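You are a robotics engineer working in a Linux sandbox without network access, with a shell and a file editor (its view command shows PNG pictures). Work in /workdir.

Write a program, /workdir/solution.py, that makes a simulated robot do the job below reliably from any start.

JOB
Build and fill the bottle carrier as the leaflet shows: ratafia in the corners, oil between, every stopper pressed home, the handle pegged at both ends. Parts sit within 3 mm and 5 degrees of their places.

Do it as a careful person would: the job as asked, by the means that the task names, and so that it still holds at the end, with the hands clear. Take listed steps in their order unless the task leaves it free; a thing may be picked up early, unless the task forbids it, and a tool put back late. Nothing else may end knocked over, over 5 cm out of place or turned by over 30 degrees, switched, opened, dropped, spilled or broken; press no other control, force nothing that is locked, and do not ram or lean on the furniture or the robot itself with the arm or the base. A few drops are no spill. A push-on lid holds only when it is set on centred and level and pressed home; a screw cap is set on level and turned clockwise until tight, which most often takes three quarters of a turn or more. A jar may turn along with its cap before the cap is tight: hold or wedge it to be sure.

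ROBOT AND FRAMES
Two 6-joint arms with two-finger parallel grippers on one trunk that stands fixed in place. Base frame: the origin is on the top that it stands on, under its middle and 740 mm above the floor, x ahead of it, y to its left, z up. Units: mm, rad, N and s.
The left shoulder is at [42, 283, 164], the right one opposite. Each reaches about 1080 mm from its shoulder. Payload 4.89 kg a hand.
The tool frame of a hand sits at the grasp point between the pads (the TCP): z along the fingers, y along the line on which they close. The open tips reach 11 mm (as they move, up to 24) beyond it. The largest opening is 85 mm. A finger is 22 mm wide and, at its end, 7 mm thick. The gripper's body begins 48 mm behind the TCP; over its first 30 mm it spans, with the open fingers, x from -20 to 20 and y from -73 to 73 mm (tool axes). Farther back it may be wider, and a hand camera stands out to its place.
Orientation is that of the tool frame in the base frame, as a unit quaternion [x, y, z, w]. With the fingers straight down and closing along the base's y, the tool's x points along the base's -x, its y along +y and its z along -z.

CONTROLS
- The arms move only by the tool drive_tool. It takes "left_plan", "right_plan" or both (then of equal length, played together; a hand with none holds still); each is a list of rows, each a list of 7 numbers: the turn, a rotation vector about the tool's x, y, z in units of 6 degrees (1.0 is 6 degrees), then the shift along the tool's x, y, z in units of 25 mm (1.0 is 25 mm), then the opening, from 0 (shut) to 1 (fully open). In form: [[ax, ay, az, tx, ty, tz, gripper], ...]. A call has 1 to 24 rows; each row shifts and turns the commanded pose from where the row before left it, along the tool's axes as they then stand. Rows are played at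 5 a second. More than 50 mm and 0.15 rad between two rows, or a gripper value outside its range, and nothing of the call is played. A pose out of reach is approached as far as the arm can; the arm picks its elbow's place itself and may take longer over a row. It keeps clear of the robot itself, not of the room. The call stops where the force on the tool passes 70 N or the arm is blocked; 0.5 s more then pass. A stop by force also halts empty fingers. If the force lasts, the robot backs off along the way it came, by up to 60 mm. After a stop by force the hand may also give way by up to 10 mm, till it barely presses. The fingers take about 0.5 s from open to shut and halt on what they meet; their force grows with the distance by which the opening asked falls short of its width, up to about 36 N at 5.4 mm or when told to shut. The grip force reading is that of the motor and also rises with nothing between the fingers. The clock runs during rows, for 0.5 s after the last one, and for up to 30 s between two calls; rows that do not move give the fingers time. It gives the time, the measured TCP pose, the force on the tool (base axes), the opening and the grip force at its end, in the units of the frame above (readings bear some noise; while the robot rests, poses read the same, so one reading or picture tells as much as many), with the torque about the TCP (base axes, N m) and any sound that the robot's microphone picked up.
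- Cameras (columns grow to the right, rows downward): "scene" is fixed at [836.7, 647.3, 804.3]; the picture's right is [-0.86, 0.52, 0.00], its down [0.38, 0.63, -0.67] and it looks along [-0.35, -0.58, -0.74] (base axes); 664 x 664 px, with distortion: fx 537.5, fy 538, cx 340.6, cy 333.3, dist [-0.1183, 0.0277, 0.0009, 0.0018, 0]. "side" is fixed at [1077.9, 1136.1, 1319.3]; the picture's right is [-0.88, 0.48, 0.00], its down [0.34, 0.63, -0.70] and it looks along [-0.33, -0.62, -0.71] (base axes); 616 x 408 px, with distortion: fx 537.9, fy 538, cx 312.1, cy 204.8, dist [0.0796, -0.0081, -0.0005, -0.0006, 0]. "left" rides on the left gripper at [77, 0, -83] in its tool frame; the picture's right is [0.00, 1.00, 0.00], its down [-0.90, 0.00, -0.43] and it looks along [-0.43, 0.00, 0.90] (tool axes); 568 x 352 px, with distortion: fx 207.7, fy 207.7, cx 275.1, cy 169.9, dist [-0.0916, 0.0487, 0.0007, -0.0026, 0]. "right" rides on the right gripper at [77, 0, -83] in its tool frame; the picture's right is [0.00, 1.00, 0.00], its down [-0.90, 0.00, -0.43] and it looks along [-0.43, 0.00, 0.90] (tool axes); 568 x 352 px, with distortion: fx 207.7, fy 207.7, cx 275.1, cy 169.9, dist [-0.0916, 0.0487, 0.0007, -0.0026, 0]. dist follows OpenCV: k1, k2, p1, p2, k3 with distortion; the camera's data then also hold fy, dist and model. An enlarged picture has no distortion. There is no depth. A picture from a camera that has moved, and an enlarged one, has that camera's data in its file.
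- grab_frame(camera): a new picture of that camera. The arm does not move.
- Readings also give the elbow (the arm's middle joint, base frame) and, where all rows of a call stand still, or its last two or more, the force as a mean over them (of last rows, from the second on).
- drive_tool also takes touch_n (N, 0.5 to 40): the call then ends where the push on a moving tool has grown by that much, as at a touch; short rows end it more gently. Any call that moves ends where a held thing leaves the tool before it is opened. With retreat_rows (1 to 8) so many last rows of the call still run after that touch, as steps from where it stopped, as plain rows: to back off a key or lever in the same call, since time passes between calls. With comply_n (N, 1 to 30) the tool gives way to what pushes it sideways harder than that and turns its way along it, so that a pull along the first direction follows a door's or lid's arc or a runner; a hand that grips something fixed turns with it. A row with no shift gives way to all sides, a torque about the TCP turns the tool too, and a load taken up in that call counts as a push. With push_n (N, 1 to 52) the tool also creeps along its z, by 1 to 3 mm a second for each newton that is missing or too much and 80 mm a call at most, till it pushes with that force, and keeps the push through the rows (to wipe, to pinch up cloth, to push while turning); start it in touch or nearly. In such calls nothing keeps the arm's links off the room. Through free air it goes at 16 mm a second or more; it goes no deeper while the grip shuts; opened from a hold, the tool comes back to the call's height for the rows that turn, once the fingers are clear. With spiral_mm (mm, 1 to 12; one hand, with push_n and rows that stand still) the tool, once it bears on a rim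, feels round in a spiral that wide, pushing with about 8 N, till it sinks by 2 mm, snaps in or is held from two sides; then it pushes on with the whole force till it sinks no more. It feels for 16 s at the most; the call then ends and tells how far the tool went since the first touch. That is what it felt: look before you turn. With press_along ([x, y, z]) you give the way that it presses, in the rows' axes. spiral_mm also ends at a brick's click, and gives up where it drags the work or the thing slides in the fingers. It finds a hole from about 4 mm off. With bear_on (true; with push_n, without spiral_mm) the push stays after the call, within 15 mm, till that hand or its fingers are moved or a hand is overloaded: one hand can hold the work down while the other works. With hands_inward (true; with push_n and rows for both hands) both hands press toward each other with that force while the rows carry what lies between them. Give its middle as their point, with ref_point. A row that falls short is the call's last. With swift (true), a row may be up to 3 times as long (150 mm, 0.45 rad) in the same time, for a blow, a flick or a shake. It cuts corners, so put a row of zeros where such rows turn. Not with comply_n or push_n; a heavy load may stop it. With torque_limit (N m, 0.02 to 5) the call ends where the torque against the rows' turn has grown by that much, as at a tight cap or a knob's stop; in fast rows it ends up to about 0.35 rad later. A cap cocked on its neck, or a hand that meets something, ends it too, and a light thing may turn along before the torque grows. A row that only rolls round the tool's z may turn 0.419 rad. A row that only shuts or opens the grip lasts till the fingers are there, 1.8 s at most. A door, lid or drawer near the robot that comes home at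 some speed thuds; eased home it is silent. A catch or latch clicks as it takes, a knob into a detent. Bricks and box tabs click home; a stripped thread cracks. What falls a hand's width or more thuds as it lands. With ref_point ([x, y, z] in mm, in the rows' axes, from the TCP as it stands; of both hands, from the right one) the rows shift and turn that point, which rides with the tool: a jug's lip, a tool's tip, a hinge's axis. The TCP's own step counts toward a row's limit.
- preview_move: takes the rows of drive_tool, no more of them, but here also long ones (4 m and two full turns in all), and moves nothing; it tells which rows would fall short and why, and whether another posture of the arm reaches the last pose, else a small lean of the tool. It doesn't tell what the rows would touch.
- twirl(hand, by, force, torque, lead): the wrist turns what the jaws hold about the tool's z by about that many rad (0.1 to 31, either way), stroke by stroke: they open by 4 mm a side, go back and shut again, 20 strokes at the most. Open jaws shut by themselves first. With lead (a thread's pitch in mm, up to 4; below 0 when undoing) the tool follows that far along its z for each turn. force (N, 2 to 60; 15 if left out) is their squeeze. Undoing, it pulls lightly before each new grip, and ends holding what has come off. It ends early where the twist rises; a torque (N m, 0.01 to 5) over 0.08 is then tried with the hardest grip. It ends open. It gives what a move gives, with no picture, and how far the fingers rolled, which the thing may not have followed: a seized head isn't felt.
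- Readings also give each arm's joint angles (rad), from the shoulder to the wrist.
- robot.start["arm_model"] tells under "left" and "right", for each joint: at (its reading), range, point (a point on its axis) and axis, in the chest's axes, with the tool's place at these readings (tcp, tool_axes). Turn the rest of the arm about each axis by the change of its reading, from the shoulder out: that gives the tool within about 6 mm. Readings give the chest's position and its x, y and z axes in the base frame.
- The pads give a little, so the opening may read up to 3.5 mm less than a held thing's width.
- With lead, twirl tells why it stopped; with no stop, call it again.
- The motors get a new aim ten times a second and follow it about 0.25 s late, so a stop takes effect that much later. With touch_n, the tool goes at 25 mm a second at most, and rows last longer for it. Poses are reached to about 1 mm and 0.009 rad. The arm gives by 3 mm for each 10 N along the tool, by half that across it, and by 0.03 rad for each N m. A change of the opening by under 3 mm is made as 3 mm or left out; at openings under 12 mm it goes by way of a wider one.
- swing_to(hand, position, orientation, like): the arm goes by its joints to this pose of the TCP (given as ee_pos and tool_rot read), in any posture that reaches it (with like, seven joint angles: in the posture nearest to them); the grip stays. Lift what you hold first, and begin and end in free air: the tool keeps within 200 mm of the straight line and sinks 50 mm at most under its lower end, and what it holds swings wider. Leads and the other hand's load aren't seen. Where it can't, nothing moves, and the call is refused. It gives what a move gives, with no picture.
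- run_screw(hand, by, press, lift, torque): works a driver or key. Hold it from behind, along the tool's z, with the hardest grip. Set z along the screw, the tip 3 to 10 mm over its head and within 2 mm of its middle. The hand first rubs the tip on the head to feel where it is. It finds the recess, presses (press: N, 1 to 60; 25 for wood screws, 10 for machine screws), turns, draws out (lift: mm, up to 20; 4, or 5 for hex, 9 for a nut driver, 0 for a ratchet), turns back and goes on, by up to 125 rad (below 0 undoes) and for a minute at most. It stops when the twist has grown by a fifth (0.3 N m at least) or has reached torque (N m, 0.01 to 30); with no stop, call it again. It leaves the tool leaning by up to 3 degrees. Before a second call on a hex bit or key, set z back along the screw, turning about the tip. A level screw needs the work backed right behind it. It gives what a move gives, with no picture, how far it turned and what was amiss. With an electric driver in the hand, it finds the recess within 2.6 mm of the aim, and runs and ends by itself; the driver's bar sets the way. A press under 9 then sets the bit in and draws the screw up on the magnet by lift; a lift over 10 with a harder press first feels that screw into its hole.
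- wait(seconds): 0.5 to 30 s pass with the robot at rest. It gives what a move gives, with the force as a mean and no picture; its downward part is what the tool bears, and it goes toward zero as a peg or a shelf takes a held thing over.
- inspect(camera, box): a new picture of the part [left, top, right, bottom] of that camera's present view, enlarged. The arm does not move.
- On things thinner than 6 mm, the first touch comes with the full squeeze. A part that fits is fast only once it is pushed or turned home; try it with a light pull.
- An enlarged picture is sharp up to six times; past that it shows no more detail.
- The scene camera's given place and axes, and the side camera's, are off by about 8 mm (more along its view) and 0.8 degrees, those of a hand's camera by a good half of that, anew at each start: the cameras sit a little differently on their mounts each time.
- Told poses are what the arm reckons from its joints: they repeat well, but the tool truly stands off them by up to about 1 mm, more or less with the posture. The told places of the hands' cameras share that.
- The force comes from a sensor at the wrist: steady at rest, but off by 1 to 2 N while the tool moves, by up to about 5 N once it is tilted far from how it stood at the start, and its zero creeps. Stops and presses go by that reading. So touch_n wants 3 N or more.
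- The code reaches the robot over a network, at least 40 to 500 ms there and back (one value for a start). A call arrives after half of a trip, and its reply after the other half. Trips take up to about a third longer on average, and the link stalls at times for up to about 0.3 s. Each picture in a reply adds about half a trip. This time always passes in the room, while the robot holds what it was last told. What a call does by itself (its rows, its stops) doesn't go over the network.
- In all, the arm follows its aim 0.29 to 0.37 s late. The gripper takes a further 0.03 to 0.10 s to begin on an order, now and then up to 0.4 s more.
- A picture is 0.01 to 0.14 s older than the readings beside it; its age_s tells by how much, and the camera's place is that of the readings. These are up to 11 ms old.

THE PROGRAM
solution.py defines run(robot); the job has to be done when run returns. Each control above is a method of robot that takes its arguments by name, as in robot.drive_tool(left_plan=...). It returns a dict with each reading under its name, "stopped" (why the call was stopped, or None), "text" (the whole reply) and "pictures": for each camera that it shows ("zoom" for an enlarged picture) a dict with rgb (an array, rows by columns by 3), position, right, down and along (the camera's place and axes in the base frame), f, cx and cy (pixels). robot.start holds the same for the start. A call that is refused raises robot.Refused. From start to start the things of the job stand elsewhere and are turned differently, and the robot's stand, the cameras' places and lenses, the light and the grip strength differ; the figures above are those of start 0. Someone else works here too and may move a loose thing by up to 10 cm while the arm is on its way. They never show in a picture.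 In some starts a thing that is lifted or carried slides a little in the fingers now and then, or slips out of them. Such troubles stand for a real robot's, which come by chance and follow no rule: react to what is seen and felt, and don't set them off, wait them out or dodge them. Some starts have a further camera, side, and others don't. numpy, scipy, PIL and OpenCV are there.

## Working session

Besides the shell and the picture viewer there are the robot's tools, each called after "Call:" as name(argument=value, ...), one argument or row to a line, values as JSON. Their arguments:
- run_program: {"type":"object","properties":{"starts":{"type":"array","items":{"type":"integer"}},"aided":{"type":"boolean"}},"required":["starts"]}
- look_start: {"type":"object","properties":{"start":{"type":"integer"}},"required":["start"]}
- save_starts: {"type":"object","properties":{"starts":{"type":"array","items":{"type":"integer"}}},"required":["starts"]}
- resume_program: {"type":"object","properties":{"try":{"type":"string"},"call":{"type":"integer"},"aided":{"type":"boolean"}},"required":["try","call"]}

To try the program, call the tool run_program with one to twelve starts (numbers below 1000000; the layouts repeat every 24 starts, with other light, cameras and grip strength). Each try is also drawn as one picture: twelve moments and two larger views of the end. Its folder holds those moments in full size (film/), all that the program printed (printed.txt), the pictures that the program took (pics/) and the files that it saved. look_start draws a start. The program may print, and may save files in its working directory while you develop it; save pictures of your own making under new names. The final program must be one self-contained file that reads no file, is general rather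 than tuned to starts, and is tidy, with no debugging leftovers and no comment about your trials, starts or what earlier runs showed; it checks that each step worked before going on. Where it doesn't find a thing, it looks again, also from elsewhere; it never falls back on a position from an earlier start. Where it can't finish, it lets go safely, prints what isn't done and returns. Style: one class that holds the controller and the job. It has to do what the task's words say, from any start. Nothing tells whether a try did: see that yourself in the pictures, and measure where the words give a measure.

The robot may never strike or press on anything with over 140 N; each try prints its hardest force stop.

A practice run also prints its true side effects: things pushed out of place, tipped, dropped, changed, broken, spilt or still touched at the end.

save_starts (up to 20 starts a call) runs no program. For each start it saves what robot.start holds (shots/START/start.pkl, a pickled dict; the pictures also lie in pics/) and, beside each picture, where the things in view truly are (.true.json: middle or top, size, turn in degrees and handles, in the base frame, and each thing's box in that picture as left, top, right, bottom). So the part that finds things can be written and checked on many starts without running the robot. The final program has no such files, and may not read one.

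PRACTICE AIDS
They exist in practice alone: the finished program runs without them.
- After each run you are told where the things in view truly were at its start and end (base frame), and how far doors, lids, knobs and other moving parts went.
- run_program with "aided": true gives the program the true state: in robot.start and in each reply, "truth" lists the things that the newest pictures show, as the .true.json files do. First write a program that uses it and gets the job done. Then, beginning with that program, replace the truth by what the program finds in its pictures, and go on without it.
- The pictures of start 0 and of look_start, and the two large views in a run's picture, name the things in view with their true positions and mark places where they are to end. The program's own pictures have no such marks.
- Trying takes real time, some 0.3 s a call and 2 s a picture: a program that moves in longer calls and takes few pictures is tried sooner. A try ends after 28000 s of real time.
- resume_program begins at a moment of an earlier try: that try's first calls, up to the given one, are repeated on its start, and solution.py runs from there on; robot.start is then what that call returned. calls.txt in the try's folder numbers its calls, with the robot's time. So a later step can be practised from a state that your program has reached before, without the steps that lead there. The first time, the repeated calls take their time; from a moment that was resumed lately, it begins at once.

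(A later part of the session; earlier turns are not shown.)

Call:
run_program(
  starts=[248,249,250,251,252,253,254,255,256,257,258,259],
)

```text
start 248: the simulator could not run this start; take another

start 249: the simulator could not run this start; take another

start 250: the simulator could not run this start; take another

start 251: the simulator could not run this start; take another

start 252: the simulator could not run this start; take another

start 253: the simulator could not run this start; take another

start 254: the simulator could not run this start; take another

start 255: the simulator could not run this start; take another

start 256: the simulator could not run this start; take another

start 257: the program ran to its end; ended at 1616 s after 643 calls; force stops 0; side effects: none; picture: runs/083_start257/film.png
truly, at the start (base frame, mm): wooden bottle carrier middle [381.0, -17.0, 29.0], turned 102.0 degrees; long divider middle [329.0, -278.0, 37.0], turned 106.0 degrees; short divider middle [415.0, -253.0, 37.0], turned 106.0 degrees; short divider middle [372.0, -266.0, 37.0], turned 106.0 degrees; small ratafia bottle middle [558.0, -157.0, 63.0], turned 88.0 degrees; small oil bottle middle [596.0, -241.0, 63.0], turned 53.0 degrees; small ratafia bottle middle [491.0, -301.0, 63.0], turned 81.0 degrees; small ratafia bottle middle [431.0, 153.0, 63.0], turned 117.0 degrees; small oil bottle middle [471.0, 276.0, 63.0], turned 119.0 degrees; small ratafia bottle middle [595.0, 179.0, 63.0], turned 93.0 degrees; carrier handle middle [370.0, 392.0, 100.0], turned -170.0 degrees; handle peg middle [516.0, -37.0, 9.0], turned -107.0 degrees; handle peg middle [549.0, 113.0, 9.0], turned -174.0 degrees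; cork stopper middle [310.0, 190.0, 21.0], turned 61.0 degrees; cork stopper middle [333.0, 232.0, 21.0], turned 61.0 degrees; cork stopper middle [356.0, 274.0, 21.0], turned 61.0 degrees
truly, at the end (base frame, mm): wooden bottle carrier middle [383.0, -70.0, 29.0], turned 64.0 degrees; long divider middle [383.0, -70.0, 31.0], turned -116.0 degrees; short divider middle [371.0, -94.0, 31.0], turned -26.0 degrees; short divider middle [395.0, -46.0, 31.0], turned -26.0 degrees; small ratafia bottle middle [336.0, -106.0, 69.0], turned 32.0 degrees; small oil bottle middle [408.0, -82.0, 69.0], turned 28.0 degrees; small ratafia bottle middle [384.0, -130.0, 69.0], turned 174.0 degrees; small ratafia bottle middle [430.0, -34.0, 69.0], turned 120.0 degrees; small oil bottle middle [359.0, -58.0, 69.0], turned 62.0 degrees; small ratafia bottle middle [381.0, -10.0, 69.0], turned 8.0 degrees; carrier handle middle [383.0, -70.0, 100.0], turned 64.0 degrees; handle peg middle [340.0, -160.0, 35.0], turned -116.0 degrees; handle peg middle [426.0, 19.0, 35.0], turned 64.0 degrees; cork stopper middle [384.0, -130.0, 132.0], turned 95.0 degrees; cork stopper middle [336.0, -106.0, 132.0], turned -55.0 degrees; cork stopper middle [359.0, -58.0, 132.0], turned -23.0 degrees
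Trouble: the fingers met something on the way to the carrier
The carrier is built and filled.

start 258: the simulator could not run this start; take another

start 259: the simulator could not run this start; take another
```

```bash
cd /workdir; ls -d runs/083*; for d in runs/083*; do echo $d $(ls $d | tr '\n' ' ') $(wc -l < $d/calls.txt 2>/dev/null); done; df -h /workdir /tmp; du -sh runs; free -m; ps -eo pid,user,pcpu,pmem,etime,cmd --sort=-pcpu | head -8 | cut -c1-160
```

```text
runs/083_start248
runs/083_start249
runs/083_start250
runs/083_start251
runs/083_start252
runs/083_start253
runs/083_start254
runs/083_start255
runs/083_start256
runs/083_start257
runs/083_start258
runs/083_start259
runs/083_start248 pics printed.txt solution.py
runs/083_start249 pics printed.txt solution.py
runs/083_start250 pics printed.txt solution.py
runs/083_start251 pics printed.txt solution.py
runs/083_start252 pics printed.txt solution.py
runs/083_start253 pics printed.txt solution.py
runs/083_start254 pics printed.txt solution.py
runs/083_start255 pics printed.txt solution.py
runs/083_start256 pics printed.txt solution.py
runs/083_start257 calls.txt film film.png pics printed.txt solution.py 643
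runs/083_start258 pics printed.txt solution.py
runs/083_start259 pics printed.txt solution.py
Filesystem      Size  Used Avail Use% Mounted on
/dev/vda        252G  8.6G   73G  11% /
/dev/vda        252G  8.6G   73G  11% /
6.9G	runs
               total        used        free      shared  buff/cache   available
Mem:            3984         393        3542          13         294        3591
Swap:              0           0           0
  PID USER     %CPU %MEM     ELAPSED CMD
 4554 agent     5.2  0.0       00:00 bash /dev/fd/3
    1 root      0.5  0.3    21:12:40 /process_api --firecracker-init --addr 0.0.0.0:2024 --max-ws-buffer-size 32768 --block-local-connections --log-vsock-port 5
16468 root      0.2  0.0       20:23 [kdamond.0]
   51 root      0.0  0.0    21:12:40 [kswapd0]
15897 root      0.0  0.0       22:21 [kworker/1:1-cgroup_pidlist_destroy]
25918 root      0.0  0.0       15:39 [kworker/0:1-events]bash: runs/083_start248/calls.txt: No such file or directory
bash: runs/083_start249/calls.txt: No such file or directory
bash: runs/083_start250/calls.txt: No such file or directory
bash: runs/083_start251/calls.txt: No such file or directory
bash: runs/083_start252/calls.txt: No such file or directory
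bash: runs/083_start253/calls.txt: No such file or directory
bash: runs/083_start254/calls.txt: No such file or directory
bash: runs/083_start255/calls.txt: No such file or directory
bash: runs/083_start256/calls.txt: No such file or directory
bash: runs/083_start258/calls.txt: No such file or directory
bash: runs/083_start259/calls.txt: No such file or directory
```

```bash
cd /workdir; for d in runs/083*; do echo "$d pics $(ls $d/pics | wc -l) last $(ls $d/pics | sort -n | tail -1) $(stat -c %y $d/pics | cut -c12-19) printed: $(head -c 300 $d/printed.txt | tr '\n' '|')"; done
```

```text
runs/083_start248 pics 44 last 040_zoom.png 13:22:51 printed: 
runs/083_start249 pics 44 last 042_zoom.png 13:22:38 printed: 
runs/083_start250 pics 44 last 040_zoom.png 13:22:35 printed: 
runs/083_start251 pics 44 last 039_zoom.png 13:22:49 printed: 
runs/083_start252 pics 44 last 042_zoom.png 13:23:14 printed: 
runs/083_start253 pics 44 last 039_zoom.png 13:22:34 printed: 
runs/083_start254 pics 44 last 040_zoom.png 13:22:50 printed: 
runs/083_start255 pics 44 last 042_zoom.png 13:22:39 printed: 
runs/083_start256 pics 44 last 041_zoom.png 13:22:47 printed: 
runs/083_start257 pics 256 last 691_zoom.png 13:52:06 printed: Trouble: the fingers met something on the way to the carrier|The carrier is built and filled.|
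runs/083_start258 pics 44 last 042_zoom.png 13:23:13 printed: 
runs/083_start259 pics 44 last 040_zoom.png 13:23:09 printed: 
```

Call:
run_program(
  starts=[260,261,262,263,264,271],
)

```text
start 260: the program ran to its end; ended at 1557 s after 641 calls; force stops 0; side effects: none; picture: runs/084_start260/film.png
truly, at the start (base frame, mm): wooden bottle carrier middle [432.0, -19.0, 29.0], turned 71.0 degrees; long divider middle [380.0, -231.0, 37.0], turned 97.0 degrees; short divider middle [470.0, -220.0, 37.0], turned 97.0 degrees; short divider middle [425.0, -226.0, 37.0], turned 97.0 degrees; small ratafia bottle middle [577.0, -134.0, 63.0], turned 72.0 degrees; small oil bottle middle [605.0, -227.0, 63.0], turned 63.0 degrees; small ratafia bottle middle [443.0, -342.0, 63.0], turned 112.0 degrees; small ratafia bottle middle [491.0, 147.0, 63.0], turned 41.0 degrees; small oil bottle middle [486.0, 224.0, 63.0], turned 11.0 degrees; small ratafia bottle middle [573.0, 199.0, 63.0], turned 135.0 degrees; carrier handle middle [506.0, 377.0, 100.0], turned 160.0 degrees; handle peg middle [547.0, -44.0, 9.0], turned 84.0 degrees; handle peg middle [639.0, 23.0, 9.0], turned 78.0 degrees; cork stopper middle [420.0, 144.0, 21.0], turned 92.0 degrees; cork stopper middle [418.0, 192.0, 21.0], turned 92.0 degrees; cork stopper middle [416.0, 240.0, 21.0], turned 92.0 degrees
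truly, at the end (base frame, mm): wooden bottle carrier middle [432.0, -19.0, 29.0], turned 91.0 degrees; long divider middle [432.0, -19.0, 31.0], turned 91.0 degrees; short divider middle [432.0, -46.0, 31.0], turned -179.0 degrees; short divider middle [432.0, 8.0, 31.0], turned -179.0 degrees; small ratafia bottle middle [406.0, -73.0, 69.0], turned 102.0 degrees; small oil bottle middle [406.0, -19.0, 69.0], turned 94.0 degrees; small ratafia bottle middle [405.0, 35.0, 69.0], turned 172.0 degrees; small ratafia bottle middle [460.0, 35.0, 69.0], turned -18.0 degrees; small oil bottle middle [460.0, -18.0, 69.0], turned -18.0 degrees; small ratafia bottle middle [460.0, -72.0, 69.0], turned 106.0 degrees; carrier handle middle [432.0, -19.0, 100.0], turned -89.0 degrees; handle peg middle [434.0, -118.0, 35.0], turned -89.0 degrees; handle peg middle [431.0, 80.0, 35.0], turned 91.0 degrees; cork stopper middle [460.0, 35.0, 132.0], turned 63.0 degrees; cork stopper middle [405.0, 35.0, 132.0], turned 64.0 degrees; cork stopper middle [406.0, -19.0, 132.0], turned 95.0 degrees
Trouble: the short divider slipped out of the fingers
The carrier is built and filled.

start 261: the program ran to its end; ended at 1483 s after 566 calls; force stops 0; side effects: none; picture: runs/084_start261/film.png
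truly, at the start (base frame, mm): wooden bottle carrier middle [470.0, -47.0, 29.0], turned 85.0 degrees; long divider middle [262.0, -260.0, 37.0], turned 100.0 degrees; short divider middle [350.0, -244.0, 37.0], turned 100.0 degrees; short divider middle [306.0, -252.0, 37.0], turned 100.0 degrees; small ratafia bottle middle [522.0, -207.0, 63.0], turned 60.0 degrees; small oil bottle middle [632.0, -212.0, 63.0], turned 12.0 degrees; small ratafia bottle middle [467.0, -433.0, 63.0], turned 64.0 degrees; small ratafia bottle middle [488.0, 120.0, 63.0], turned 80.0 degrees; small oil bottle middle [488.0, 188.0, 63.0], turned 107.0 degrees; small ratafia bottle middle [644.0, 171.0, 63.0], turned 110.0 degrees; carrier handle middle [464.0, 325.0, 100.0], turned -166.0 degrees; handle peg middle [618.0, -123.0, 9.0], turned 139.0 degrees; handle peg middle [619.0, -38.0, 9.0], turned 97.0 degrees; cork stopper middle [414.0, 109.0, 21.0], turned 89.0 degrees; cork stopper middle [415.0, 157.0, 21.0], turned 89.0 degrees; cork stopper middle [416.0, 205.0, 21.0], turned 89.0 degrees
truly, at the end (base frame, mm): wooden bottle carrier middle [472.0, -46.0, 29.0], turned 85.0 degrees; long divider middle [472.0, -46.0, 31.0], turned -95.0 degrees; short divider middle [470.0, -72.0, 31.0], turned 175.0 degrees; short divider middle [474.0, -19.0, 31.0], turned 175.0 degrees; small ratafia bottle middle [450.0, 9.0, 69.0], turned 115.0 degrees; small oil bottle middle [446.0, -43.0, 69.0], turned 37.0 degrees; small ratafia bottle middle [440.0, -96.0, 69.0], turned 151.0 degrees; small ratafia bottle middle [503.0, 5.0, 69.0], turned 104.0 degrees; small oil bottle middle [499.0, -48.0, 69.0], turned 72.0 degrees; small ratafia bottle middle [495.0, -100.0, 69.0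], turned 165.0 degrees; carrier handle middle [472.0, -45.0, 100.0], turned 85.0 degrees; handle peg middle [464.0, -144.0, 35.0], turned -95.0 degrees; handle peg middle [481.0, 54.0, 35.0], turned 85.0 degrees; cork stopper middle [503.0, 5.0, 132.0], turned 85.0 degrees; cork stopper middle [450.0, 9.0, 132.0], turned -7.0 degrees; cork stopper middle [446.0, -43.0, 132.0], turned 84.0 degrees
Trouble: the bottle slipped out of the fingers
The carrier is built and filled.

start 262: the program ran to its end; ended at 1355 s after 563 calls; force stops 0; side effects: none; picture: runs/084_start262/film.png
truly, at the start (base frame, mm): wooden bottle carrier middle [429.0, -46.0, 29.0], turned 91.0 degrees; long divider middle [296.0, -244.0, 37.0], turned 82.0 degrees; short divider middle [385.0, -256.0, 37.0], turned 82.0 degrees; short divider middle [341.0, -250.0, 37.0], turned 82.0 degrees; small ratafia bottle middle [515.0, -192.0, 63.0], turned 75.0 degrees; small oil bottle middle [613.0, -299.0, 63.0], turned 57.0 degrees; small ratafia bottle middle [548.0, -433.0, 63.0], turned 24.0 degrees; small ratafia bottle middle [491.0, 100.0, 63.0], turned 95.0 degrees; small oil bottle middle [506.0, 218.0, 63.0], turned 108.0 degrees; small ratafia bottle middle [568.0, 124.0, 63.0], turned 138.0 degrees; carrier handle middle [519.0, 355.0, 100.0], turned -166.0 degrees; handle peg middle [603.0, -139.0, 9.0], turned -177.0 degrees; handle peg middle [524.0, -85.0, 9.0], turned 63.0 degrees; cork stopper middle [414.0, 114.0, 21.0], turned 85.0 degrees; cork stopper middle [418.0, 162.0, 21.0], turned 85.0 degrees; cork stopper middle [423.0, 210.0, 21.0], turned 85.0 degrees
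truly, at the end (base frame, mm): wooden bottle carrier middle [430.0, -46.0, 29.0], turned 92.0 degrees; long divider middle [430.0, -46.0, 31.0], turned 92.0 degrees; short divider middle [429.0, -19.0, 31.0], turned 2.0 degrees; short divider middle [431.0, -72.0, 31.0], turned 2.0 degrees; small ratafia bottle middle [402.0, 8.0, 69.0], turned 136.0 degrees; small oil bottle middle [403.0, -47.0, 69.0], turned 89.0 degrees; small ratafia bottle middle [406.0, -100.0, 69.0], turned 116.0 degrees; small ratafia bottle middle [458.0, -99.0, 69.0], turned 126.0 degrees; small oil bottle middle [457.0, -44.0, 69.0], turned 80.0 degrees; small ratafia bottle middle [456.0, 9.0, 69.0], turned 81.0 degrees; carrier handle middle [430.0, -46.0, 100.0], turned 92.0 degrees; handle peg middle [426.0, 54.0, 35.0], turned 92.0 degrees; handle peg middle [434.0, -145.0, 35.0], turned -88.0 degrees; cork stopper middle [456.0, 9.0, 132.0], turned 56.0 degrees; cork stopper middle [402.0, 8.0, 132.0], turned -3.0 degrees; cork stopper middle [403.0, -47.0, 132.0], turned -3.0 degrees
The carrier is built and filled.

start 263: the program ran to its end; ended at 1532 s after 580 calls; force stops 0; side effects: none; picture: runs/084_start263/film.png
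truly, at the start (base frame, mm): wooden bottle carrier middle [453.0, -32.0, 29.0], turned 91.0 degrees; long divider middle [325.0, -281.0, 37.0], turned 85.0 degrees; short divider middle [414.0, -289.0, 37.0], turned 85.0 degrees; short divider middle [370.0, -285.0, 37.0], turned 85.0 degrees; small ratafia bottle middle [539.0, -196.0, 63.0], turned 98.0 degrees; small oil bottle middle [578.0, -292.0, 63.0], turned 83.0 degrees; small ratafia bottle middle [600.0, -400.0, 63.0], turned 65.0 degrees; small ratafia bottle middle [481.0, 116.0, 63.0], turned 94.0 degrees; small oil bottle middle [525.0, 205.0, 63.0], turned 120.0 degrees; small ratafia bottle middle [558.0, 101.0, 63.0], turned 85.0 degrees; carrier handle middle [524.0, 353.0, 100.0], turned 152.0 degrees; handle peg middle [574.0, -65.0, 9.0], turned 26.0 degrees; handle peg middle [652.0, -91.0, 9.0], turned 62.0 degrees; cork stopper middle [393.0, 112.0, 21.0], turned 79.0 degrees; cork stopper middle [402.0, 159.0, 21.0], turned 79.0 degrees; cork stopper middle [411.0, 206.0, 21.0], turned 79.0 degrees
truly, at the end (base frame, mm): wooden bottle carrier middle [452.0, -32.0, 29.0], turned 91.0 degrees; long divider middle [452.0, -31.0, 31.0], turned 91.0 degrees; short divider middle [452.0, -5.0, 31.0], turned 1.0 degrees; short divider middle [453.0, -58.0, 31.0], turned 1.0 degrees; small ratafia bottle middle [426.0, 21.0, 69.0], turned 159.0 degrees; small oil bottle middle [425.0, -32.0, 69.0], turned 113.0 degrees; small ratafia bottle middle [478.0, 23.0, 69.0], turned 66.0 degrees; small ratafia bottle middle [480.0, -84.0, 69.0], turned 124.0 degrees; small oil bottle middle [480.0, -31.0, 69.0], turned 90.0 degrees; small ratafia bottle middle [427.0, -85.0, 69.0], turned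 55.0 degrees; carrier handle middle [452.0, -32.0, 100.0], turned -89.0 degrees; handle peg middle [454.0, -131.0, 35.0], turned -89.0 degrees; handle peg middle [452.0, 68.0, 35.0], turned 90.0 degrees; cork stopper middle [478.0, 23.0, 132.0], turned 79.0 degrees; cork stopper middle [426.0, 21.0, 132.0], turned 49.0 degrees; cork stopper middle [425.0, -32.0, 132.0], turned 79.0 degrees
The carrier is built and filled.

start 264: the program ran to its end; ended at 1362 s after 562 calls; force stops 0; side effects: none; picture: runs/084_start264/film.png
truly, at the start (base frame, mm): wooden bottle carrier middle [457.0, 30.0, 29.0], turned 80.0 degrees; long divider middle [364.0, -179.0, 37.0], turned 71.0 degrees; short divider middle [448.0, -209.0, 37.0], turned 71.0 degrees; short divider middle [406.0, -194.0, 37.0], turned 71.0 degrees; small ratafia bottle middle [586.0, -118.0, 63.0], turned 41.0 degrees; small oil bottle middle [594.0, -231.0, 63.0], turned 72.0 degrees; small ratafia bottle middle [538.0, -306.0, 63.0], turned 177.0 degrees; small ratafia bottle middle [525.0, 221.0, 63.0], turned 115.0 degrees; small oil bottle middle [497.0, 336.0, 63.0], turned -22.0 degrees; small ratafia bottle middle [600.0, 235.0, 63.0], turned 90.0 degrees; carrier handle middle [412.0, 441.0, 100.0], turned -178.0 degrees; handle peg middle [640.0, 25.0, 9.0], turned -91.0 degrees; handle peg middle [565.0, 114.0, 9.0], turned 103.0 degrees; cork stopper middle [418.0, 221.0, 21.0], turned 94.0 degrees; cork stopper middle [415.0, 269.0, 21.0], turned 94.0 degrees; cork stopper middle [412.0, 317.0, 21.0], turned 94.0 degrees
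truly, at the end (base frame, mm): wooden bottle carrier middle [437.0, -9.0, 29.0], turned 120.0 degrees; long divider middle [437.0, -9.0, 31.0], turned 120.0 degrees; short divider middle [424.0, 14.0, 31.0], turned 30.0 degrees; short divider middle [450.0, -32.0, 31.0], turned 30.0 degrees; small ratafia bottle middle [433.0, 51.0, 69.0], turned 38.0 degrees; small oil bottle middle [414.0, -21.0, 69.0], turned 103.0 degrees; small ratafia bottle middle [386.0, 23.0, 69.0], turned -150.0 degrees; small ratafia bottle middle [487.0, -41.0, 69.0], turned 56.0 degrees; small oil bottle middle [460.0, 4.0, 69.0], turned 68.0 degrees; small ratafia bottle middle [440.0, -68.0, 69.0], turned 30.0 degrees; carrier handle middle [437.0, -9.0, 100.0], turned -60.0 degrees; handle peg middle [487.0, -94.0, 35.0], turned -60.0 degrees; handle peg middle [387.0, 77.0, 35.0], turned 120.0 degrees; cork stopper middle [460.0, 4.0, 132.0], turned 64.0 degrees; cork stopper middle [386.0, 23.0, 132.0], turned 34.0 degrees; cork stopper middle [440.0, -68.0, 132.0], turned -26.0 degrees
The carrier is built and filled.

start 271: the program ran to its end; ended at 1298 s after 556 calls; force stops 0; side effects: none; picture: runs/084_start271/film.png
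truly, at the start (base frame, mm): wooden bottle carrier middle [420.0, 2.0, 29.0], turned 88.0 degrees; long divider middle [317.0, -179.0, 37.0], turned 82.0 degrees; short divider middle [406.0, -193.0, 37.0], turned 82.0 degrees; short divider middle [361.0, -186.0, 37.0], turned 82.0 degrees; small ratafia bottle middle [491.0, -163.0, 63.0], turned 72.0 degrees; small oil bottle middle [517.0, -265.0, 63.0], turned -166.0 degrees; small ratafia bottle middle [399.0, -360.0, 63.0], turned 88.0 degrees; small ratafia bottle middle [452.0, 177.0, 63.0], turned 106.0 degrees; small oil bottle middle [465.0, 250.0, 63.0], turned 109.0 degrees; small ratafia bottle middle [599.0, 193.0, 63.0], turned 91.0 degrees; carrier handle middle [509.0, 379.0, 100.0], turned 146.0 degrees; handle peg middle [520.0, -87.0, 9.0], turned -76.0 degrees; handle peg middle [605.0, -6.0, 9.0], turned 115.0 degrees; cork stopper middle [333.0, 155.0, 21.0], turned 81.0 degrees; cork stopper middle [341.0, 202.0, 21.0], turned 81.0 degrees; cork stopper middle [348.0, 249.0, 21.0], turned 81.0 degrees
truly, at the end (base frame, mm): wooden bottle carrier middle [419.0, 3.0, 29.0], turned 78.0 degrees; long divider middle [419.0, 3.0, 31.0], turned 78.0 degrees; short divider middle [425.0, 29.0, 31.0], turned -12.0 degrees; short divider middle [413.0, -24.0, 31.0], turned -12.0 degrees; small ratafia bottle middle [382.0, -44.0, 69.0], turned 88.0 degrees; small oil bottle middle [444.0, -2.0, 69.0], turned -148.0 degrees; small ratafia bottle middle [434.0, -56.0, 69.0], turned -134.0 degrees; small ratafia bottle middle [456.0, 50.0, 69.0], turned 94.0 degrees; small oil bottle middle [393.0, 9.0, 69.0], turned 67.0 degrees; small ratafia bottle middle [404.0, 61.0, 69.0], turned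 19.0 degrees; carrier handle middle [419.0, 3.0, 100.0], turned 78.0 degrees; handle peg middle [398.0, -94.0, 35.0], turned -102.0 degrees; handle peg middle [439.0, 100.0, 35.0], turned 78.0 degrees; cork stopper middle [456.0, 50.0, 132.0], turned 39.0 degrees; cork stopper middle [404.0, 61.0, 132.0], turned -20.0 degrees; cork stopper middle [444.0, -2.0, 132.0], turned 128.0 degrees
The carrier is built and filled.
```

Call:
run_program(
  starts=[248,249,250,251,252,253],
)

```text
start 248: the program ran to its end; ended at 1205 s after 524 calls; force stops 0; side effects: none; picture: runs/085_start248/film.png
truly, at the start (base frame, mm): wooden bottle carrier middle [483.0, -8.0, 29.0], turned 73.0 degrees; long divider middle [351.0, -234.0, 37.0], turned 96.0 degrees; short divider middle [441.0, -225.0, 37.0], turned 96.0 degrees; short divider middle [396.0, -229.0, 37.0], turned 96.0 degrees; small ratafia bottle middle [573.0, -170.0, 63.0], turned -22.0 degrees; small oil bottle middle [646.0, -185.0, 63.0], turned 84.0 degrees; small ratafia bottle middle [568.0, -325.0, 63.0], turned 122.0 degrees; small ratafia bottle middle [493.0, 178.0, 63.0], turned 104.0 degrees; small oil bottle middle [585.0, 280.0, 63.0], turned 102.0 degrees; small ratafia bottle middle [482.0, 246.0, 63.0], turned 89.0 degrees; carrier handle middle [462.0, 415.0, 100.0], turned 164.0 degrees; handle peg middle [618.0, -54.0, 9.0], turned -53.0 degrees; handle peg middle [639.0, 65.0, 9.0], turned 84.0 degrees; cork stopper middle [405.0, 207.0, 21.0], turned 84.0 degrees; cork stopper middle [410.0, 255.0, 21.0], turned 84.0 degrees; cork stopper middle [416.0, 303.0, 21.0], turned 84.0 degrees
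truly, at the end (base frame, mm): wooden bottle carrier middle [479.0, -6.0, 29.0], turned 53.0 degrees; long divider middle [479.0, -6.0, 31.0], turned 53.0 degrees; short divider middle [495.0, 15.0, 31.0], turned -37.0 degrees; short divider middle [463.0, -27.0, 31.0], turned -37.0 degrees; small ratafia bottle middle [426.0, -31.0, 69.0], turned -30.0 degrees; small oil bottle middle [500.0, -21.0, 69.0], turned 106.0 degrees; small ratafia bottle middle [467.0, -64.0, 69.0], turned 175.0 degrees; small ratafia bottle middle [533.0, 20.0, 69.0], turned 158.0 degrees; small oil bottle middle [459.0, 11.0, 69.0], turned 65.0 degrees; small ratafia bottle middle [490.0, 53.0, 69.0], turned 110.0 degrees; carrier handle middle [479.0, -6.0, 100.0], turned -127.0 degrees; handle peg middle [419.0, -84.0, 35.0], turned -128.0 degrees; handle peg middle [540.0, 73.0, 35.0], turned 51.0 degrees; cork stopper middle [426.0, -31.0, 132.0], turned 16.0 degrees; cork stopper middle [533.0, 20.0, 132.0], turned -43.0 degrees; cork stopper middle [459.0, 11.0, 132.0], turned 46.0 degrees
The carrier is built and filled.

start 249: the program ran to its end; ended at 1204 s after 513 calls; force stops 0; side effects: none; picture: runs/085_start249/film.png
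truly, at the start (base frame, mm): wooden bottle carrier middle [430.0, -53.0, 29.0], turned 80.0 degrees; long divider middle [391.0, -261.0, 37.0], turned 98.0 degrees; short divider middle [480.0, -248.0, 37.0], turned 98.0 degrees; short divider middle [436.0, -255.0, 37.0], turned 98.0 degrees; small ratafia bottle middle [572.0, -212.0, 63.0], turned 102.0 degrees; small oil bottle middle [612.0, -281.0, 63.0], turned 76.0 degrees; small ratafia bottle middle [593.0, -378.0, 63.0], turned 117.0 degrees; small ratafia bottle middle [494.0, 105.0, 63.0], turned -11.0 degrees; small oil bottle middle [587.0, 241.0, 63.0], turned -145.0 degrees; small ratafia bottle middle [475.0, 249.0, 63.0], turned 93.0 degrees; carrier handle middle [429.0, 368.0, 100.0], turned -175.0 degrees; handle peg middle [656.0, -30.0, 9.0], turned -124.0 degrees; handle peg middle [618.0, 45.0, 9.0], turned 106.0 degrees; cork stopper middle [404.0, 140.0, 21.0], turned 86.0 degrees; cork stopper middle [407.0, 188.0, 21.0], turned 86.0 degrees; cork stopper middle [410.0, 235.0, 21.0], turned 86.0 degrees
truly, at the end (base frame, mm): wooden bottle carrier middle [428.0, -51.0, 29.0], turned 79.0 degrees; long divider middle [428.0, -51.0, 31.0], turned -101.0 degrees; short divider middle [422.0, -77.0, 31.0], turned 169.0 degrees; short divider middle [433.0, -25.0, 31.0], turned 169.0 degrees; small ratafia bottle middle [465.0, -5.0, 69.0], turned 92.0 degrees; small oil bottle middle [402.0, -45.0, 69.0], turned 94.0 degrees; small ratafia bottle middle [443.0, -109.0, 69.0], turned -135.0 degrees; small ratafia bottle middle [392.0, -98.0, 69.0], turned -22.0 degrees; small oil bottle middle [453.0, -56.0, 69.0], turned 174.0 degrees; small ratafia bottle middle [412.0, 7.0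, 69.0], turned 22.0 degrees; carrier handle middle [428.0, -51.0, 100.0], turned 79.0 degrees; handle peg middle [408.0, -148.0, 35.0], turned -101.0 degrees; handle peg middle [447.0, 47.0, 35.0], turned 79.0 degrees; cork stopper middle [465.0, -5.0, 132.0], turned 45.0 degrees; cork stopper middle [412.0, 7.0, 132.0], turned -15.0 degrees; cork stopper middle [402.0, -45.0, 132.0], turned -15.0 degrees
The carrier is built and filled.

start 250: the program ran to its end; ended at 1165 s after 527 calls; force stops 0; side effects: none; picture: runs/085_start250/film.png
truly, at the start (base frame, mm): wooden bottle carrier middle [469.0, -5.0, 29.0], turned 87.0 degrees; long divider middle [347.0, -217.0, 37.0], turned 89.0 degrees; short divider middle [437.0, -219.0, 37.0], turned 89.0 degrees; short divider middle [392.0, -218.0, 37.0], turned 89.0 degrees; small ratafia bottle middle [531.0, -161.0, 63.0], turned 68.0 degrees; small oil bottle middle [624.0, -162.0, 63.0], turned 106.0 degrees; small ratafia bottle middle [428.0, -335.0, 63.0], turned -20.0 degrees; small ratafia bottle middle [497.0, 165.0, 63.0], turned 83.0 degrees; small oil bottle middle [593.0, 279.0, 63.0], turned 89.0 degrees; small ratafia bottle middle [493.0, 284.0, 63.0], turned 109.0 degrees; carrier handle middle [328.0, 331.0, 100.0], turned 180.0 degrees; handle peg middle [628.0, 18.0, 9.0], turned -164.0 degrees; handle peg middle [587.0, 134.0, 9.0], turned 86.0 degrees; cork stopper middle [401.0, 152.0, 21.0], turned 89.0 degrees; cork stopper middle [402.0, 200.0, 21.0], turned 89.0 degrees; cork stopper middle [403.0, 248.0, 21.0], turned 89.0 degrees
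truly, at the end (base frame, mm): wooden bottle carrier middle [468.0, -1.0, 29.0], turned 86.0 degrees; long divider middle [468.0, -2.0, 31.0], turned 86.0 degrees; short divider middle [471.0, 25.0, 31.0], turned 176.0 degrees; short divider middle [467.0, -28.0, 31.0], turned 176.0 degrees; small ratafia bottle middle [438.0, -52.0, 69.0], turned 125.0 degrees; small oil bottle middle [494.0, -3.0, 69.0], turned 133.0 degrees; small ratafia bottle middle [499.0, 51.0, 69.0], turned -24.0 degrees; small ratafia bottle middle [491.0, -55.0, 69.0], turned 108.0 degrees; small oil bottle middle [443.0, 1.0, 69.0], turned 55.0 degrees; small ratafia bottle middle [447.0, 54.0, 69.0], turned 45.0 degrees; carrier handle middle [468.0, -2.0, 100.0], turned -94.0 degrees; handle peg middle [462.0, -100.0, 35.0], turned -94.0 degrees; handle peg middle [475.0, 98.0, 35.0], turned 86.0 degrees; cork stopper middle [499.0, 51.0, 132.0], turned 85.0 degrees; cork stopper middle [447.0, 54.0, 132.0], turned -5.0 degrees; cork stopper middle [494.0, -3.0, 132.0], turned 25.0 degrees
The carrier is built and filled.

start 251: the program ran to its end; ended at 1469 s after 652 calls; force stops 0; side effects: none; picture: runs/085_start251/film.png
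truly, at the start (base frame, mm): wooden bottle carrier middle [432.0, -25.0, 29.0], turned 93.0 degrees; long divider middle [349.0, -270.0, 37.0], turned 94.0 degrees; short divider middle [438.0, -265.0, 37.0], turned 94.0 degrees; short divider middle [394.0, -267.0, 37.0], turned 94.0 degrees; small ratafia bottle middle [645.0, -99.0, 63.0], turned 99.0 degrees; small oil bottle middle [609.0, -248.0, 63.0], turned 61.0 degrees; small ratafia bottle middle [501.0, -334.0, 63.0], turned 118.0 degrees; small ratafia bottle middle [528.0, 144.0, 63.0], turned 92.0 degrees; small oil bottle middle [512.0, 220.0, 63.0], turned -154.0 degrees; small ratafia bottle middle [620.0, 152.0, 63.0], turned -106.0 degrees; carrier handle middle [365.0, 389.0, 100.0], turned -178.0 degrees; handle peg middle [658.0, -28.0, 9.0], turned -65.0 degrees; handle peg middle [651.0, 71.0, 9.0], turned 58.0 degrees; cork stopper middle [406.0, 122.0, 21.0], turned 91.0 degrees; cork stopper middle [405.0, 170.0, 21.0], turned 91.0 degrees; cork stopper middle [404.0, 218.0, 21.0], turned 91.0 degrees
truly, at the end (base frame, mm): wooden bottle carrier middle [431.0, -24.0, 29.0], turned 94.0 degrees; long divider middle [431.0, -24.0, 31.0], turned -86.0 degrees; short divider middle [433.0, -50.0, 31.0], turned 4.0 degrees; short divider middle [429.0, 2.0, 31.0], turned -177.0 degrees; small ratafia bottle middle [408.0, -79.0, 69.0], turned 133.0 degrees; small oil bottle middle [405.0, -26.0, 69.0], turned 95.0 degrees; small ratafia bottle middle [401.0, 28.0, 69.0], turned 173.0 degrees; small ratafia bottle middle [460.0, -76.0, 69.0], turned 125.0 degrees; small oil bottle middle [457.0, -23.0, 69.0], turned 180.0 degrees; small ratafia bottle middle [455.0, 30.0, 69.0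], turned 167.0 degrees; carrier handle middle [431.0, -24.0, 100.0], turned 93.0 degrees; handle peg middle [438.0, -123.0, 35.0], turned -86.0 degrees; handle peg middle [425.0, 75.0, 35.0], turned 94.0 degrees; cork stopper middle [408.0, -79.0, 132.0], turned 95.0 degrees; cork stopper middle [401.0, 28.0, 132.0], turned 35.0 degrees; cork stopper middle [405.0, -26.0, 132.0], turned 95.0 degrees
Trouble: the handle slipped out of the fingers
The carrier is built and filled.

start 252: the program ran to its end; ended at 1414 s after 565 calls; force stops 0; side effects: none; picture: runs/085_start252/film.png
truly, at the start (base frame, mm): wooden bottle carrier middle [449.0, 38.0, 29.0], turned 109.0 degrees; long divider middle [364.0, -171.0, 37.0], turned 94.0 degrees; short divider middle [454.0, -165.0, 37.0], turned 94.0 degrees; short divider middle [409.0, -168.0, 37.0], turned 94.0 degrees; small ratafia bottle middle [606.0, -112.0, 63.0], turned 98.0 degrees; small oil bottle middle [510.0, -186.0, 63.0], turned 90.0 degrees; small ratafia bottle middle [460.0, -279.0, 63.0], turned 124.0 degrees; small ratafia bottle middle [478.0, 212.0, 63.0], turned 75.0 degrees; small oil bottle middle [510.0, 345.0, 63.0], turned 76.0 degrees; small ratafia bottle middle [649.0, 232.0, 63.0], turned -127.0 degrees; carrier handle middle [419.0, 441.0, 100.0], turned -168.0 degrees; handle peg middle [662.0, 8.0, 9.0], turned -121.0 degrees; handle peg middle [613.0, 72.0, 9.0], turned -139.0 degrees; cork stopper middle [380.0, 198.0, 21.0], turned 89.0 degrees; cork stopper middle [380.0, 246.0, 21.0], turned 89.0 degrees; cork stopper middle [381.0, 294.0, 21.0], turned 89.0 degrees
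truly, at the end (base frame, mm): wooden bottle carrier middle [449.0, 37.0, 29.0], turned 109.0 degrees; long divider middle [449.0, 38.0, 31.0], turned 109.0 degrees; short divider middle [458.0, 12.0, 31.0], turned 19.0 degrees; short divider middle [441.0, 63.0, 31.0], turned 19.0 degrees; small ratafia bottle middle [492.0, -4.0, 69.0], turned 88.0 degrees; small oil bottle middle [475.0, 47.0, 69.0], turned 139.0 degrees; small ratafia bottle middle [457.0, 98.0, 69.0], turned 143.0 degrees; small ratafia bottle middle [442.0, -20.0, 69.0], turned 33.0 degrees; small oil bottle middle [425.0, 30.0, 69.0], turned 34.0 degrees; small ratafia bottle middle [408.0, 80.0, 69.0], turned -168.0 degrees; carrier handle middle [449.0, 37.0, 100.0], turned 109.0 degrees; handle peg middle [417.0, 131.0, 35.0], turned 109.0 degrees; handle peg middle [482.0, -56.0, 35.0], turned -71.0 degrees; cork stopper middle [442.0, -20.0, 132.0], turned 88.0 degrees; cork stopper middle [408.0, 80.0, 132.0], turned 18.0 degrees; cork stopper middle [425.0, 30.0, 132.0], turned 18.0 degrees
Trouble: the short divider slipped out of the fingers
The carrier is built and filled.

start 253: the program ran to its end; ended at 1380 s after 565 calls; force stops 0; side effects: none; picture: runs/085_start253/film.png
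truly, at the start (base frame, mm): wooden bottle carrier middle [412.0, 37.0, 29.0], turned 97.0 degrees; long divider middle [358.0, -172.0, 37.0], turned 61.0 degrees; short divider middle [437.0, -215.0, 37.0], turned 61.0 degrees; short divider middle [397.0, -193.0, 37.0], turned 61.0 degrees; small ratafia bottle middle [547.0, -101.0, 63.0], turned 88.0 degrees; small oil bottle middle [579.0, -201.0, 63.0], turned 80.0 degrees; small ratafia bottle middle [569.0, -299.0, 63.0], turned 69.0 degrees; small ratafia bottle middle [501.0, 197.0, 63.0], turned 100.0 degrees; small oil bottle middle [533.0, 336.0, 63.0], turned 104.0 degrees; small ratafia bottle middle [600.0, 283.0, 63.0], turned 83.0 degrees; carrier handle middle [334.0, 439.0, 100.0], turned -153.0 degrees; handle peg middle [525.0, 74.0, 9.0], turned -10.0 degrees; handle peg middle [601.0, 36.0, 9.0], turned 100.0 degrees; cork stopper middle [399.0, 189.0, 21.0], turned 82.0 degrees; cork stopper middle [406.0, 237.0, 21.0], turned 82.0 degrees; cork stopper middle [413.0, 284.0, 21.0], turned 82.0 degrees
truly, at the end (base frame, mm): wooden bottle carrier middle [411.0, 37.0, 29.0], turned 97.0 degrees; long divider middle [411.0, 37.0, 31.0], turned 98.0 degrees; short divider middle [408.0, 63.0, 31.0], turned 8.0 degrees; short divider middle [415.0, 11.0, 31.0], turned 8.0 degrees; small ratafia bottle middle [604.0, -154.0, 22.0], turned 49.0 degrees; small oil bottle middle [437.0, 41.0, 69.0], turned 117.0 degrees; small ratafia bottle middle [391.0, -19.0, 69.0], turned 139.0 degrees; small ratafia bottle middle [432.0, 93.0, 69.0], turned 17.0 degrees; small oil bottle middle [386.0, 34.0, 69.0], turned 82.0 degrees; small ratafia bottle middle [377.0, 86.0, 69.0], turned 30.0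 degrees; carrier handle middle [334.0, 439.0, 100.0], turned -153.0 degrees; handle peg middle [525.0, 74.0, 9.0], turned -10.0 degrees; handle peg middle [601.0, 36.0, 9.0], turned 100.0 degrees; cork stopper middle [399.0, 189.0, 21.0], turned 82.0 degrees; cork stopper middle [406.0, 237.0, 21.0], turned 82.0 degrees; cork stopper middle [413.0, 284.0, 21.0], turned 82.0 degrees
Trouble: the bottle slipped out of the fingers
Trouble: no bottle is within reach
Trouble: no bottle is within reach
Trouble: no bottle is within reach
Trouble: the bottle slipped out of the fingers
Trouble: the right hand did not get where it was sent: stopped in row 3 (right hand): the held thing left the tool; the commanded pose is now the measured one
Not done: bottle not in place; cork not in place; cork not in place; cork not in place; cork not in place; cork not in place; cork not in place; handle not in place; peg not in place; peg not in place
```

Call:
run_program(
  starts=[254,255,256,258,259],
)

```text
start 254: the program ran to its end; ended at 1248 s after 588 calls; force stops 0; side effects: none; picture: runs/086_start254/film.png
truly, at the start (base frame, mm): wooden bottle carrier middle [465.0, -20.0, 29.0], turned 86.0 degrees; long divider middle [339.0, -273.0, 37.0], turned 94.0 degrees; short divider middle [429.0, -267.0, 37.0], turned 94.0 degrees; short divider middle [384.0, -270.0, 37.0], turned 94.0 degrees; small ratafia bottle middle [598.0, -176.0, 63.0], turned 72.0 degrees; small oil bottle middle [612.0, -258.0, 63.0], turned 67.0 degrees; small ratafia bottle middle [505.0, -341.0, 63.0], turned -2.0 degrees; small ratafia bottle middle [650.0, 49.0, 63.0], turned -145.0 degrees; small oil bottle middle [492.0, 260.0, 63.0], turned 78.0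 degrees; small ratafia bottle middle [610.0, 231.0, 63.0], turned 104.0 degrees; carrier handle middle [557.0, 379.0, 100.0], turned 177.0 degrees; handle peg middle [569.0, -49.0, 9.0], turned 103.0 degrees; handle peg middle [566.0, 71.0, 9.0], turned 98.0 degrees; cork stopper middle [396.0, 182.0, 21.0], turned 86.0 degrees; cork stopper middle [400.0, 230.0, 21.0], turned 86.0 degrees; cork stopper middle [403.0, 278.0, 21.0], turned 86.0 degrees
truly, at the end (base frame, mm): wooden bottle carrier middle [465.0, -19.0, 29.0], turned 86.0 degrees; long divider middle [464.0, -19.0, 31.0], turned -94.0 degrees; short divider middle [466.0, 7.0, 31.0], turned 176.0 degrees; short divider middle [463.0, -46.0, 31.0], turned 176.0 degrees; small ratafia bottle middle [434.0, -71.0, 69.0], turned 128.0 degrees; small oil bottle middle [439.0, -16.0, 69.0], turned 94.0 degrees; small ratafia bottle middle [496.0, 33.0, 69.0], turned -5.0 degrees; small ratafia bottle middle [488.0, -75.0, 69.0], turned 152.0 degrees; small oil bottle middle [491.0, -21.0, 69.0], turned 44.0 degrees; small ratafia bottle middle [443.0, 35.0, 69.0], turned 41.0 degrees; carrier handle middle [465.0, -19.0, 100.0], turned 86.0 degrees; handle peg middle [458.0, -118.0, 35.0], turned -94.0 degrees; handle peg middle [472.0, 80.0, 35.0], turned 86.0 degrees; cork stopper middle [496.0, 33.0, 132.0], turned 142.0 degrees; cork stopper middle [443.0, 35.0, 132.0], turned -39.0 degrees; cork stopper middle [491.0, -21.0, 132.0], turned 112.0 degrees
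The carrier is built and filled.

start 255: the program ran to its end; ended at 1381 s after 557 calls; force stops 0; side effects: none; picture: runs/086_start255/film.png
truly, at the start (base frame, mm): wooden bottle carrier middle [190.0, 0.0, 29.0], turned -90.0 degrees; long divider middle [331.0, 218.0, 37.0], turned -72.0 degrees; short divider middle [245.0, 191.0, 37.0], turned -72.0 degrees; short divider middle [288.0, 205.0, 37.0], turned -72.0 degrees; small ratafia bottle middle [62.0, 181.0, 63.0], turned -112.0 degrees; small oil bottle middle [141.0, 147.0, 63.0], turned -22.0 degrees; small ratafia bottle middle [167.0, 336.0, 63.0], turned -52.0 degrees; small ratafia bottle middle [168.0, -140.0, 63.0], turned -97.0 degrees; small oil bottle middle [142.0, -238.0, 63.0], turned -36.0 degrees; small ratafia bottle middle [21.0, -182.0, 63.0], turned -86.0 degrees; carrier handle middle [277.0, -398.0, 100.0], turned -16.0 degrees; handle peg middle [71.0, 58.0, 9.0], turned -55.0 degrees; handle peg middle [91.0, -111.0, 9.0], turned -119.0 degrees; cork stopper middle [315.0, -149.0, 21.0], turned -112.0 degrees; cork stopper middle [297.0, -194.0, 21.0], turned -112.0 degrees; cork stopper middle [279.0, -238.0, 21.0], turned -112.0 degrees
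truly, at the end (base frame, mm): wooden bottle carrier middle [212.0, -1.0, 29.0], turned -90.0 degrees; long divider middle [211.0, -1.0, 31.0], turned -90.0 degrees; short divider middle [211.0, -28.0, 31.0], turned 0.0 degrees; short divider middle [212.0, 26.0, 31.0], turned 0.0 degrees; small ratafia bottle middle [237.0, 53.0, 69.0], turned -52.0 degrees; small oil bottle middle [185.0, 0.0, 69.0], turned -23.0 degrees; small ratafia bottle middle [238.0, -53.0, 69.0], turned 7.0 degrees; small ratafia bottle middle [185.0, 52.0, 69.0], turned -68.0 degrees; small oil bottle middle [239.0, -2.0, 69.0], turned 174.0 degrees; small ratafia bottle middle [186.0, -53.0, 69.0], turned -86.0 degrees; carrier handle middle [212.0, -1.0, 100.0], turned -90.0 degrees; handle peg middle [211.0, -100.0, 35.0], turned -90.0 degrees; handle peg middle [212.0, 99.0, 35.0], turned 89.0 degrees; cork stopper middle [238.0, -53.0, 132.0], turned -113.0 degrees; cork stopper middle [237.0, 53.0, 132.0], turned 8.0 degrees; cork stopper middle [239.0, -2.0, 132.0], turned -112.0 degrees
The carrier is built and filled.

start 256: the program ran to its end; ended at 1172 s after 534 calls; force stops 0; side effects: none; picture: runs/086_start256/film.png
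truly, at the start (base frame, mm): wooden bottle carrier middle [444.0, 62.0, 29.0], turned 93.0 degrees; long divider middle [393.0, -205.0, 37.0], turned 69.0 degrees; short divider middle [477.0, -238.0, 37.0], turned 69.0 degrees; short divider middle [435.0, -222.0, 37.0], turned 69.0 degrees; small ratafia bottle middle [524.0, -92.0, 63.0], turned 80.0 degrees; small oil bottle middle [653.0, -78.0, 63.0], turned 98.0 degrees; small ratafia bottle middle [611.0, -209.0, 63.0], turned 80.0 degrees; small ratafia bottle middle [485.0, 225.0, 63.0], turned 102.0 degrees; small oil bottle middle [551.0, 333.0, 63.0], turned 72.0 degrees; small ratafia bottle middle [642.0, 267.0, 63.0], turned 118.0 degrees; carrier handle middle [482.0, 470.0, 100.0], turned -168.0 degrees; handle peg middle [579.0, -8.0, 9.0], turned -163.0 degrees; handle peg middle [602.0, 46.0, 9.0], turned 133.0 degrees; cork stopper middle [352.0, 222.0, 21.0], turned 88.0 degrees; cork stopper middle [354.0, 270.0, 21.0], turned 88.0 degrees; cork stopper middle [356.0, 318.0, 21.0], turned 88.0 degrees
truly, at the end (base frame, mm): wooden bottle carrier middle [445.0, 63.0, 29.0], turned 93.0 degrees; long divider middle [446.0, 63.0, 31.0], turned 93.0 degrees; short divider middle [444.0, 90.0, 31.0], turned 3.0 degrees; short divider middle [447.0, 36.0, 31.0], turned 3.0 degrees; small ratafia bottle middle [422.0, 8.0, 69.0], turned 113.0 degrees; small oil bottle middle [472.0, 64.0, 69.0], turned 101.0 degrees; small ratafia bottle middle [475.0, 12.0, 69.0], turned 113.0 degrees; small ratafia bottle middle [469.0, 118.0, 69.0], turned 105.0 degrees; small oil bottle middle [419.0, 62.0, 69.0], turned 45.0 degrees; small ratafia bottle middle [416.0, 115.0, 69.0], turned 60.0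 degrees; carrier handle middle [445.0, 62.0, 100.0], turned 93.0 degrees; handle peg middle [450.0, -36.0, 35.0], turned -87.0 degrees; handle peg middle [441.0, 162.0, 35.0], turned 93.0 degrees; cork stopper middle [469.0, 118.0, 132.0], turned 61.0 degrees; cork stopper middle [419.0, 62.0, 132.0], turned 0.0 degrees; cork stopper middle [472.0, 64.0, 132.0], turned 30.0 degrees
The carrier is built and filled.

start 258: the program ran to its end; ended at 1319 s after 551 calls; force stops 0; side effects: none; picture: runs/086_start258/film.png
truly, at the start (base frame, mm): wooden bottle carrier middle [447.0, -127.0, 29.0], turned 87.0 degrees; long divider middle [337.0, -389.0, 37.0], turned 83.0 degrees; short divider middle [426.0, -399.0, 37.0], turned 83.0 degrees; short divider middle [382.0, -394.0, 37.0], turned 83.0 degrees; small ratafia bottle middle [651.0, -176.0, 63.0], turned -150.0 degrees; small oil bottle middle [554.0, -305.0, 63.0], turned 100.0 degrees; small ratafia bottle middle [590.0, -463.0, 63.0], turned -88.0 degrees; small ratafia bottle middle [488.0, 20.0, 63.0], turned 75.0 degrees; small oil bottle middle [520.0, 147.0, 63.0], turned 111.0 degrees; small ratafia bottle middle [635.0, -1.0, 63.0], turned 99.0 degrees; carrier handle middle [511.0, 261.0, 100.0], turned 177.0 degrees; handle peg middle [574.0, -243.0, 9.0], turned 4.0 degrees; handle peg middle [568.0, -89.0, 9.0], turned 109.0 degrees; cork stopper middle [404.0, 43.0, 21.0], turned 86.0 degrees; cork stopper middle [407.0, 91.0, 21.0], turned 86.0 degrees; cork stopper middle [411.0, 139.0, 21.0], turned 86.0 degrees
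truly, at the end (base frame, mm): wooden bottle carrier middle [447.0, -127.0, 29.0], turned 87.0 degrees; long divider middle [448.0, -127.0, 31.0], turned -93.0 degrees; short divider middle [446.0, -154.0, 31.0], turned -3.0 degrees; short divider middle [449.0, -100.0, 31.0], turned 177.0 degrees; small ratafia bottle middle [423.0, -72.0, 69.0], turned -93.0 degrees; small oil bottle middle [421.0, -125.0, 69.0], turned 127.0 degrees; small ratafia bottle middle [472.0, -182.0, 69.0], turned 149.0 degrees; small ratafia bottle middle [418.0, -178.0, 69.0], turned 102.0 degrees; small oil bottle middle [474.0, -128.0, 69.0], turned 109.0 degrees; small ratafia bottle middle [477.0, -74.0, 69.0], turned 67.0 degrees; carrier handle middle [447.0, -127.0, 100.0], turned 87.0 degrees; handle peg middle [443.0, -226.0, 35.0], turned -93.0 degrees; handle peg middle [452.0, -28.0, 35.0], turned 87.0 degrees; cork stopper middle [423.0, -72.0, 132.0], turned 143.0 degrees; cork stopper middle [477.0, -74.0, 132.0], turned 53.0 degrees; cork stopper middle [421.0, -125.0, 132.0], turned -8.0 degrees
The carrier is built and filled.

start 259: the program ran to its end; ended at 708 s after 260 calls; force stops 0; side effects: none; picture: runs/086_start259/film.png
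truly, at the start (base frame, mm): wooden bottle carrier middle [431.0, -102.0, 29.0], turned 64.0 degrees; long divider middle [403.0, -327.0, 37.0], turned 97.0 degrees; short divider middle [493.0, -316.0, 37.0], turned 97.0 degrees; short divider middle [448.0, -321.0, 37.0], turned 97.0 degrees; small ratafia bottle middle [577.0, -272.0, 63.0], turned 30.0 degrees; small oil bottle middle [622.0, -358.0, 63.0], turned -3.0 degrees; small ratafia bottle middle [550.0, -448.0, 63.0], turned 72.0 degrees; small ratafia bottle middle [503.0, 66.0, 63.0], turned 108.0 degrees; small oil bottle middle [485.0, 188.0, 63.0], turned -7.0 degrees; small ratafia bottle middle [581.0, 92.0, 63.0], turned 111.0 degrees; carrier handle middle [496.0, 319.0, 100.0], turned 163.0 degrees; handle peg middle [561.0, -128.0, 9.0], turned 79.0 degrees; handle peg middle [661.0, -132.0, 9.0], turned 87.0 degrees; cork stopper middle [394.0, 84.0, 21.0], turned 83.0 degrees; cork stopper middle [400.0, 132.0, 21.0], turned 83.0 degrees; cork stopper middle [405.0, 179.0, 21.0], turned 83.0 degrees
truly, at the end (base frame, mm): wooden bottle carrier middle [391.0, -61.0, 29.0], turned 104.0 degrees; long divider middle [418.0, -308.0, 27.0], turned 98.0 degrees; short divider middle [493.0, -316.0, 37.0], turned 97.0 degrees; short divider middle [450.0, -321.0, 37.0], turned 97.0 degrees; small ratafia bottle middle [577.0, -272.0, 63.0], turned 30.0 degrees; small oil bottle middle [622.0, -358.0, 63.0], turned -3.0 degrees; small ratafia bottle middle [550.0, -448.0, 63.0], turned 72.0 degrees; small ratafia bottle middle [503.0, 66.0, 63.0], turned 108.0 degrees; small oil bottle middle [485.0, 188.0, 63.0], turned -7.0 degrees; small ratafia bottle middle [581.0, 92.0, 63.0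], turned 111.0 degrees; carrier handle middle [496.0, 319.0, 100.0], turned 163.0 degrees; handle peg middle [561.0, -128.0, 9.0], turned 79.0 degrees; handle peg middle [661.0, -132.0, 9.0], turned 87.0 degrees; cork stopper middle [394.0, 84.0, 21.0], turned 83.0 degrees; cork stopper middle [400.0, 132.0, 21.0], turned 83.0 degrees; cork stopper middle [405.0, 179.0, 21.0], turned 83.0 degrees
Trouble: the long divider slipped out of the fingers
Trouble: no long divider is within reach
Trouble: no long divider is within reach
Trouble: no long divider was found
Not done: long divider not in place; short divider not in place; short divider not in place; bottle not in place; bottle not in place; bottle not in place; bottle not in place; bottle not in place; bottle not in place; cork not in place; cork not in place; cork not in place; cork not in place; cork not in place; cork not in place; handle not in place; peg not in place; peg not in place
```

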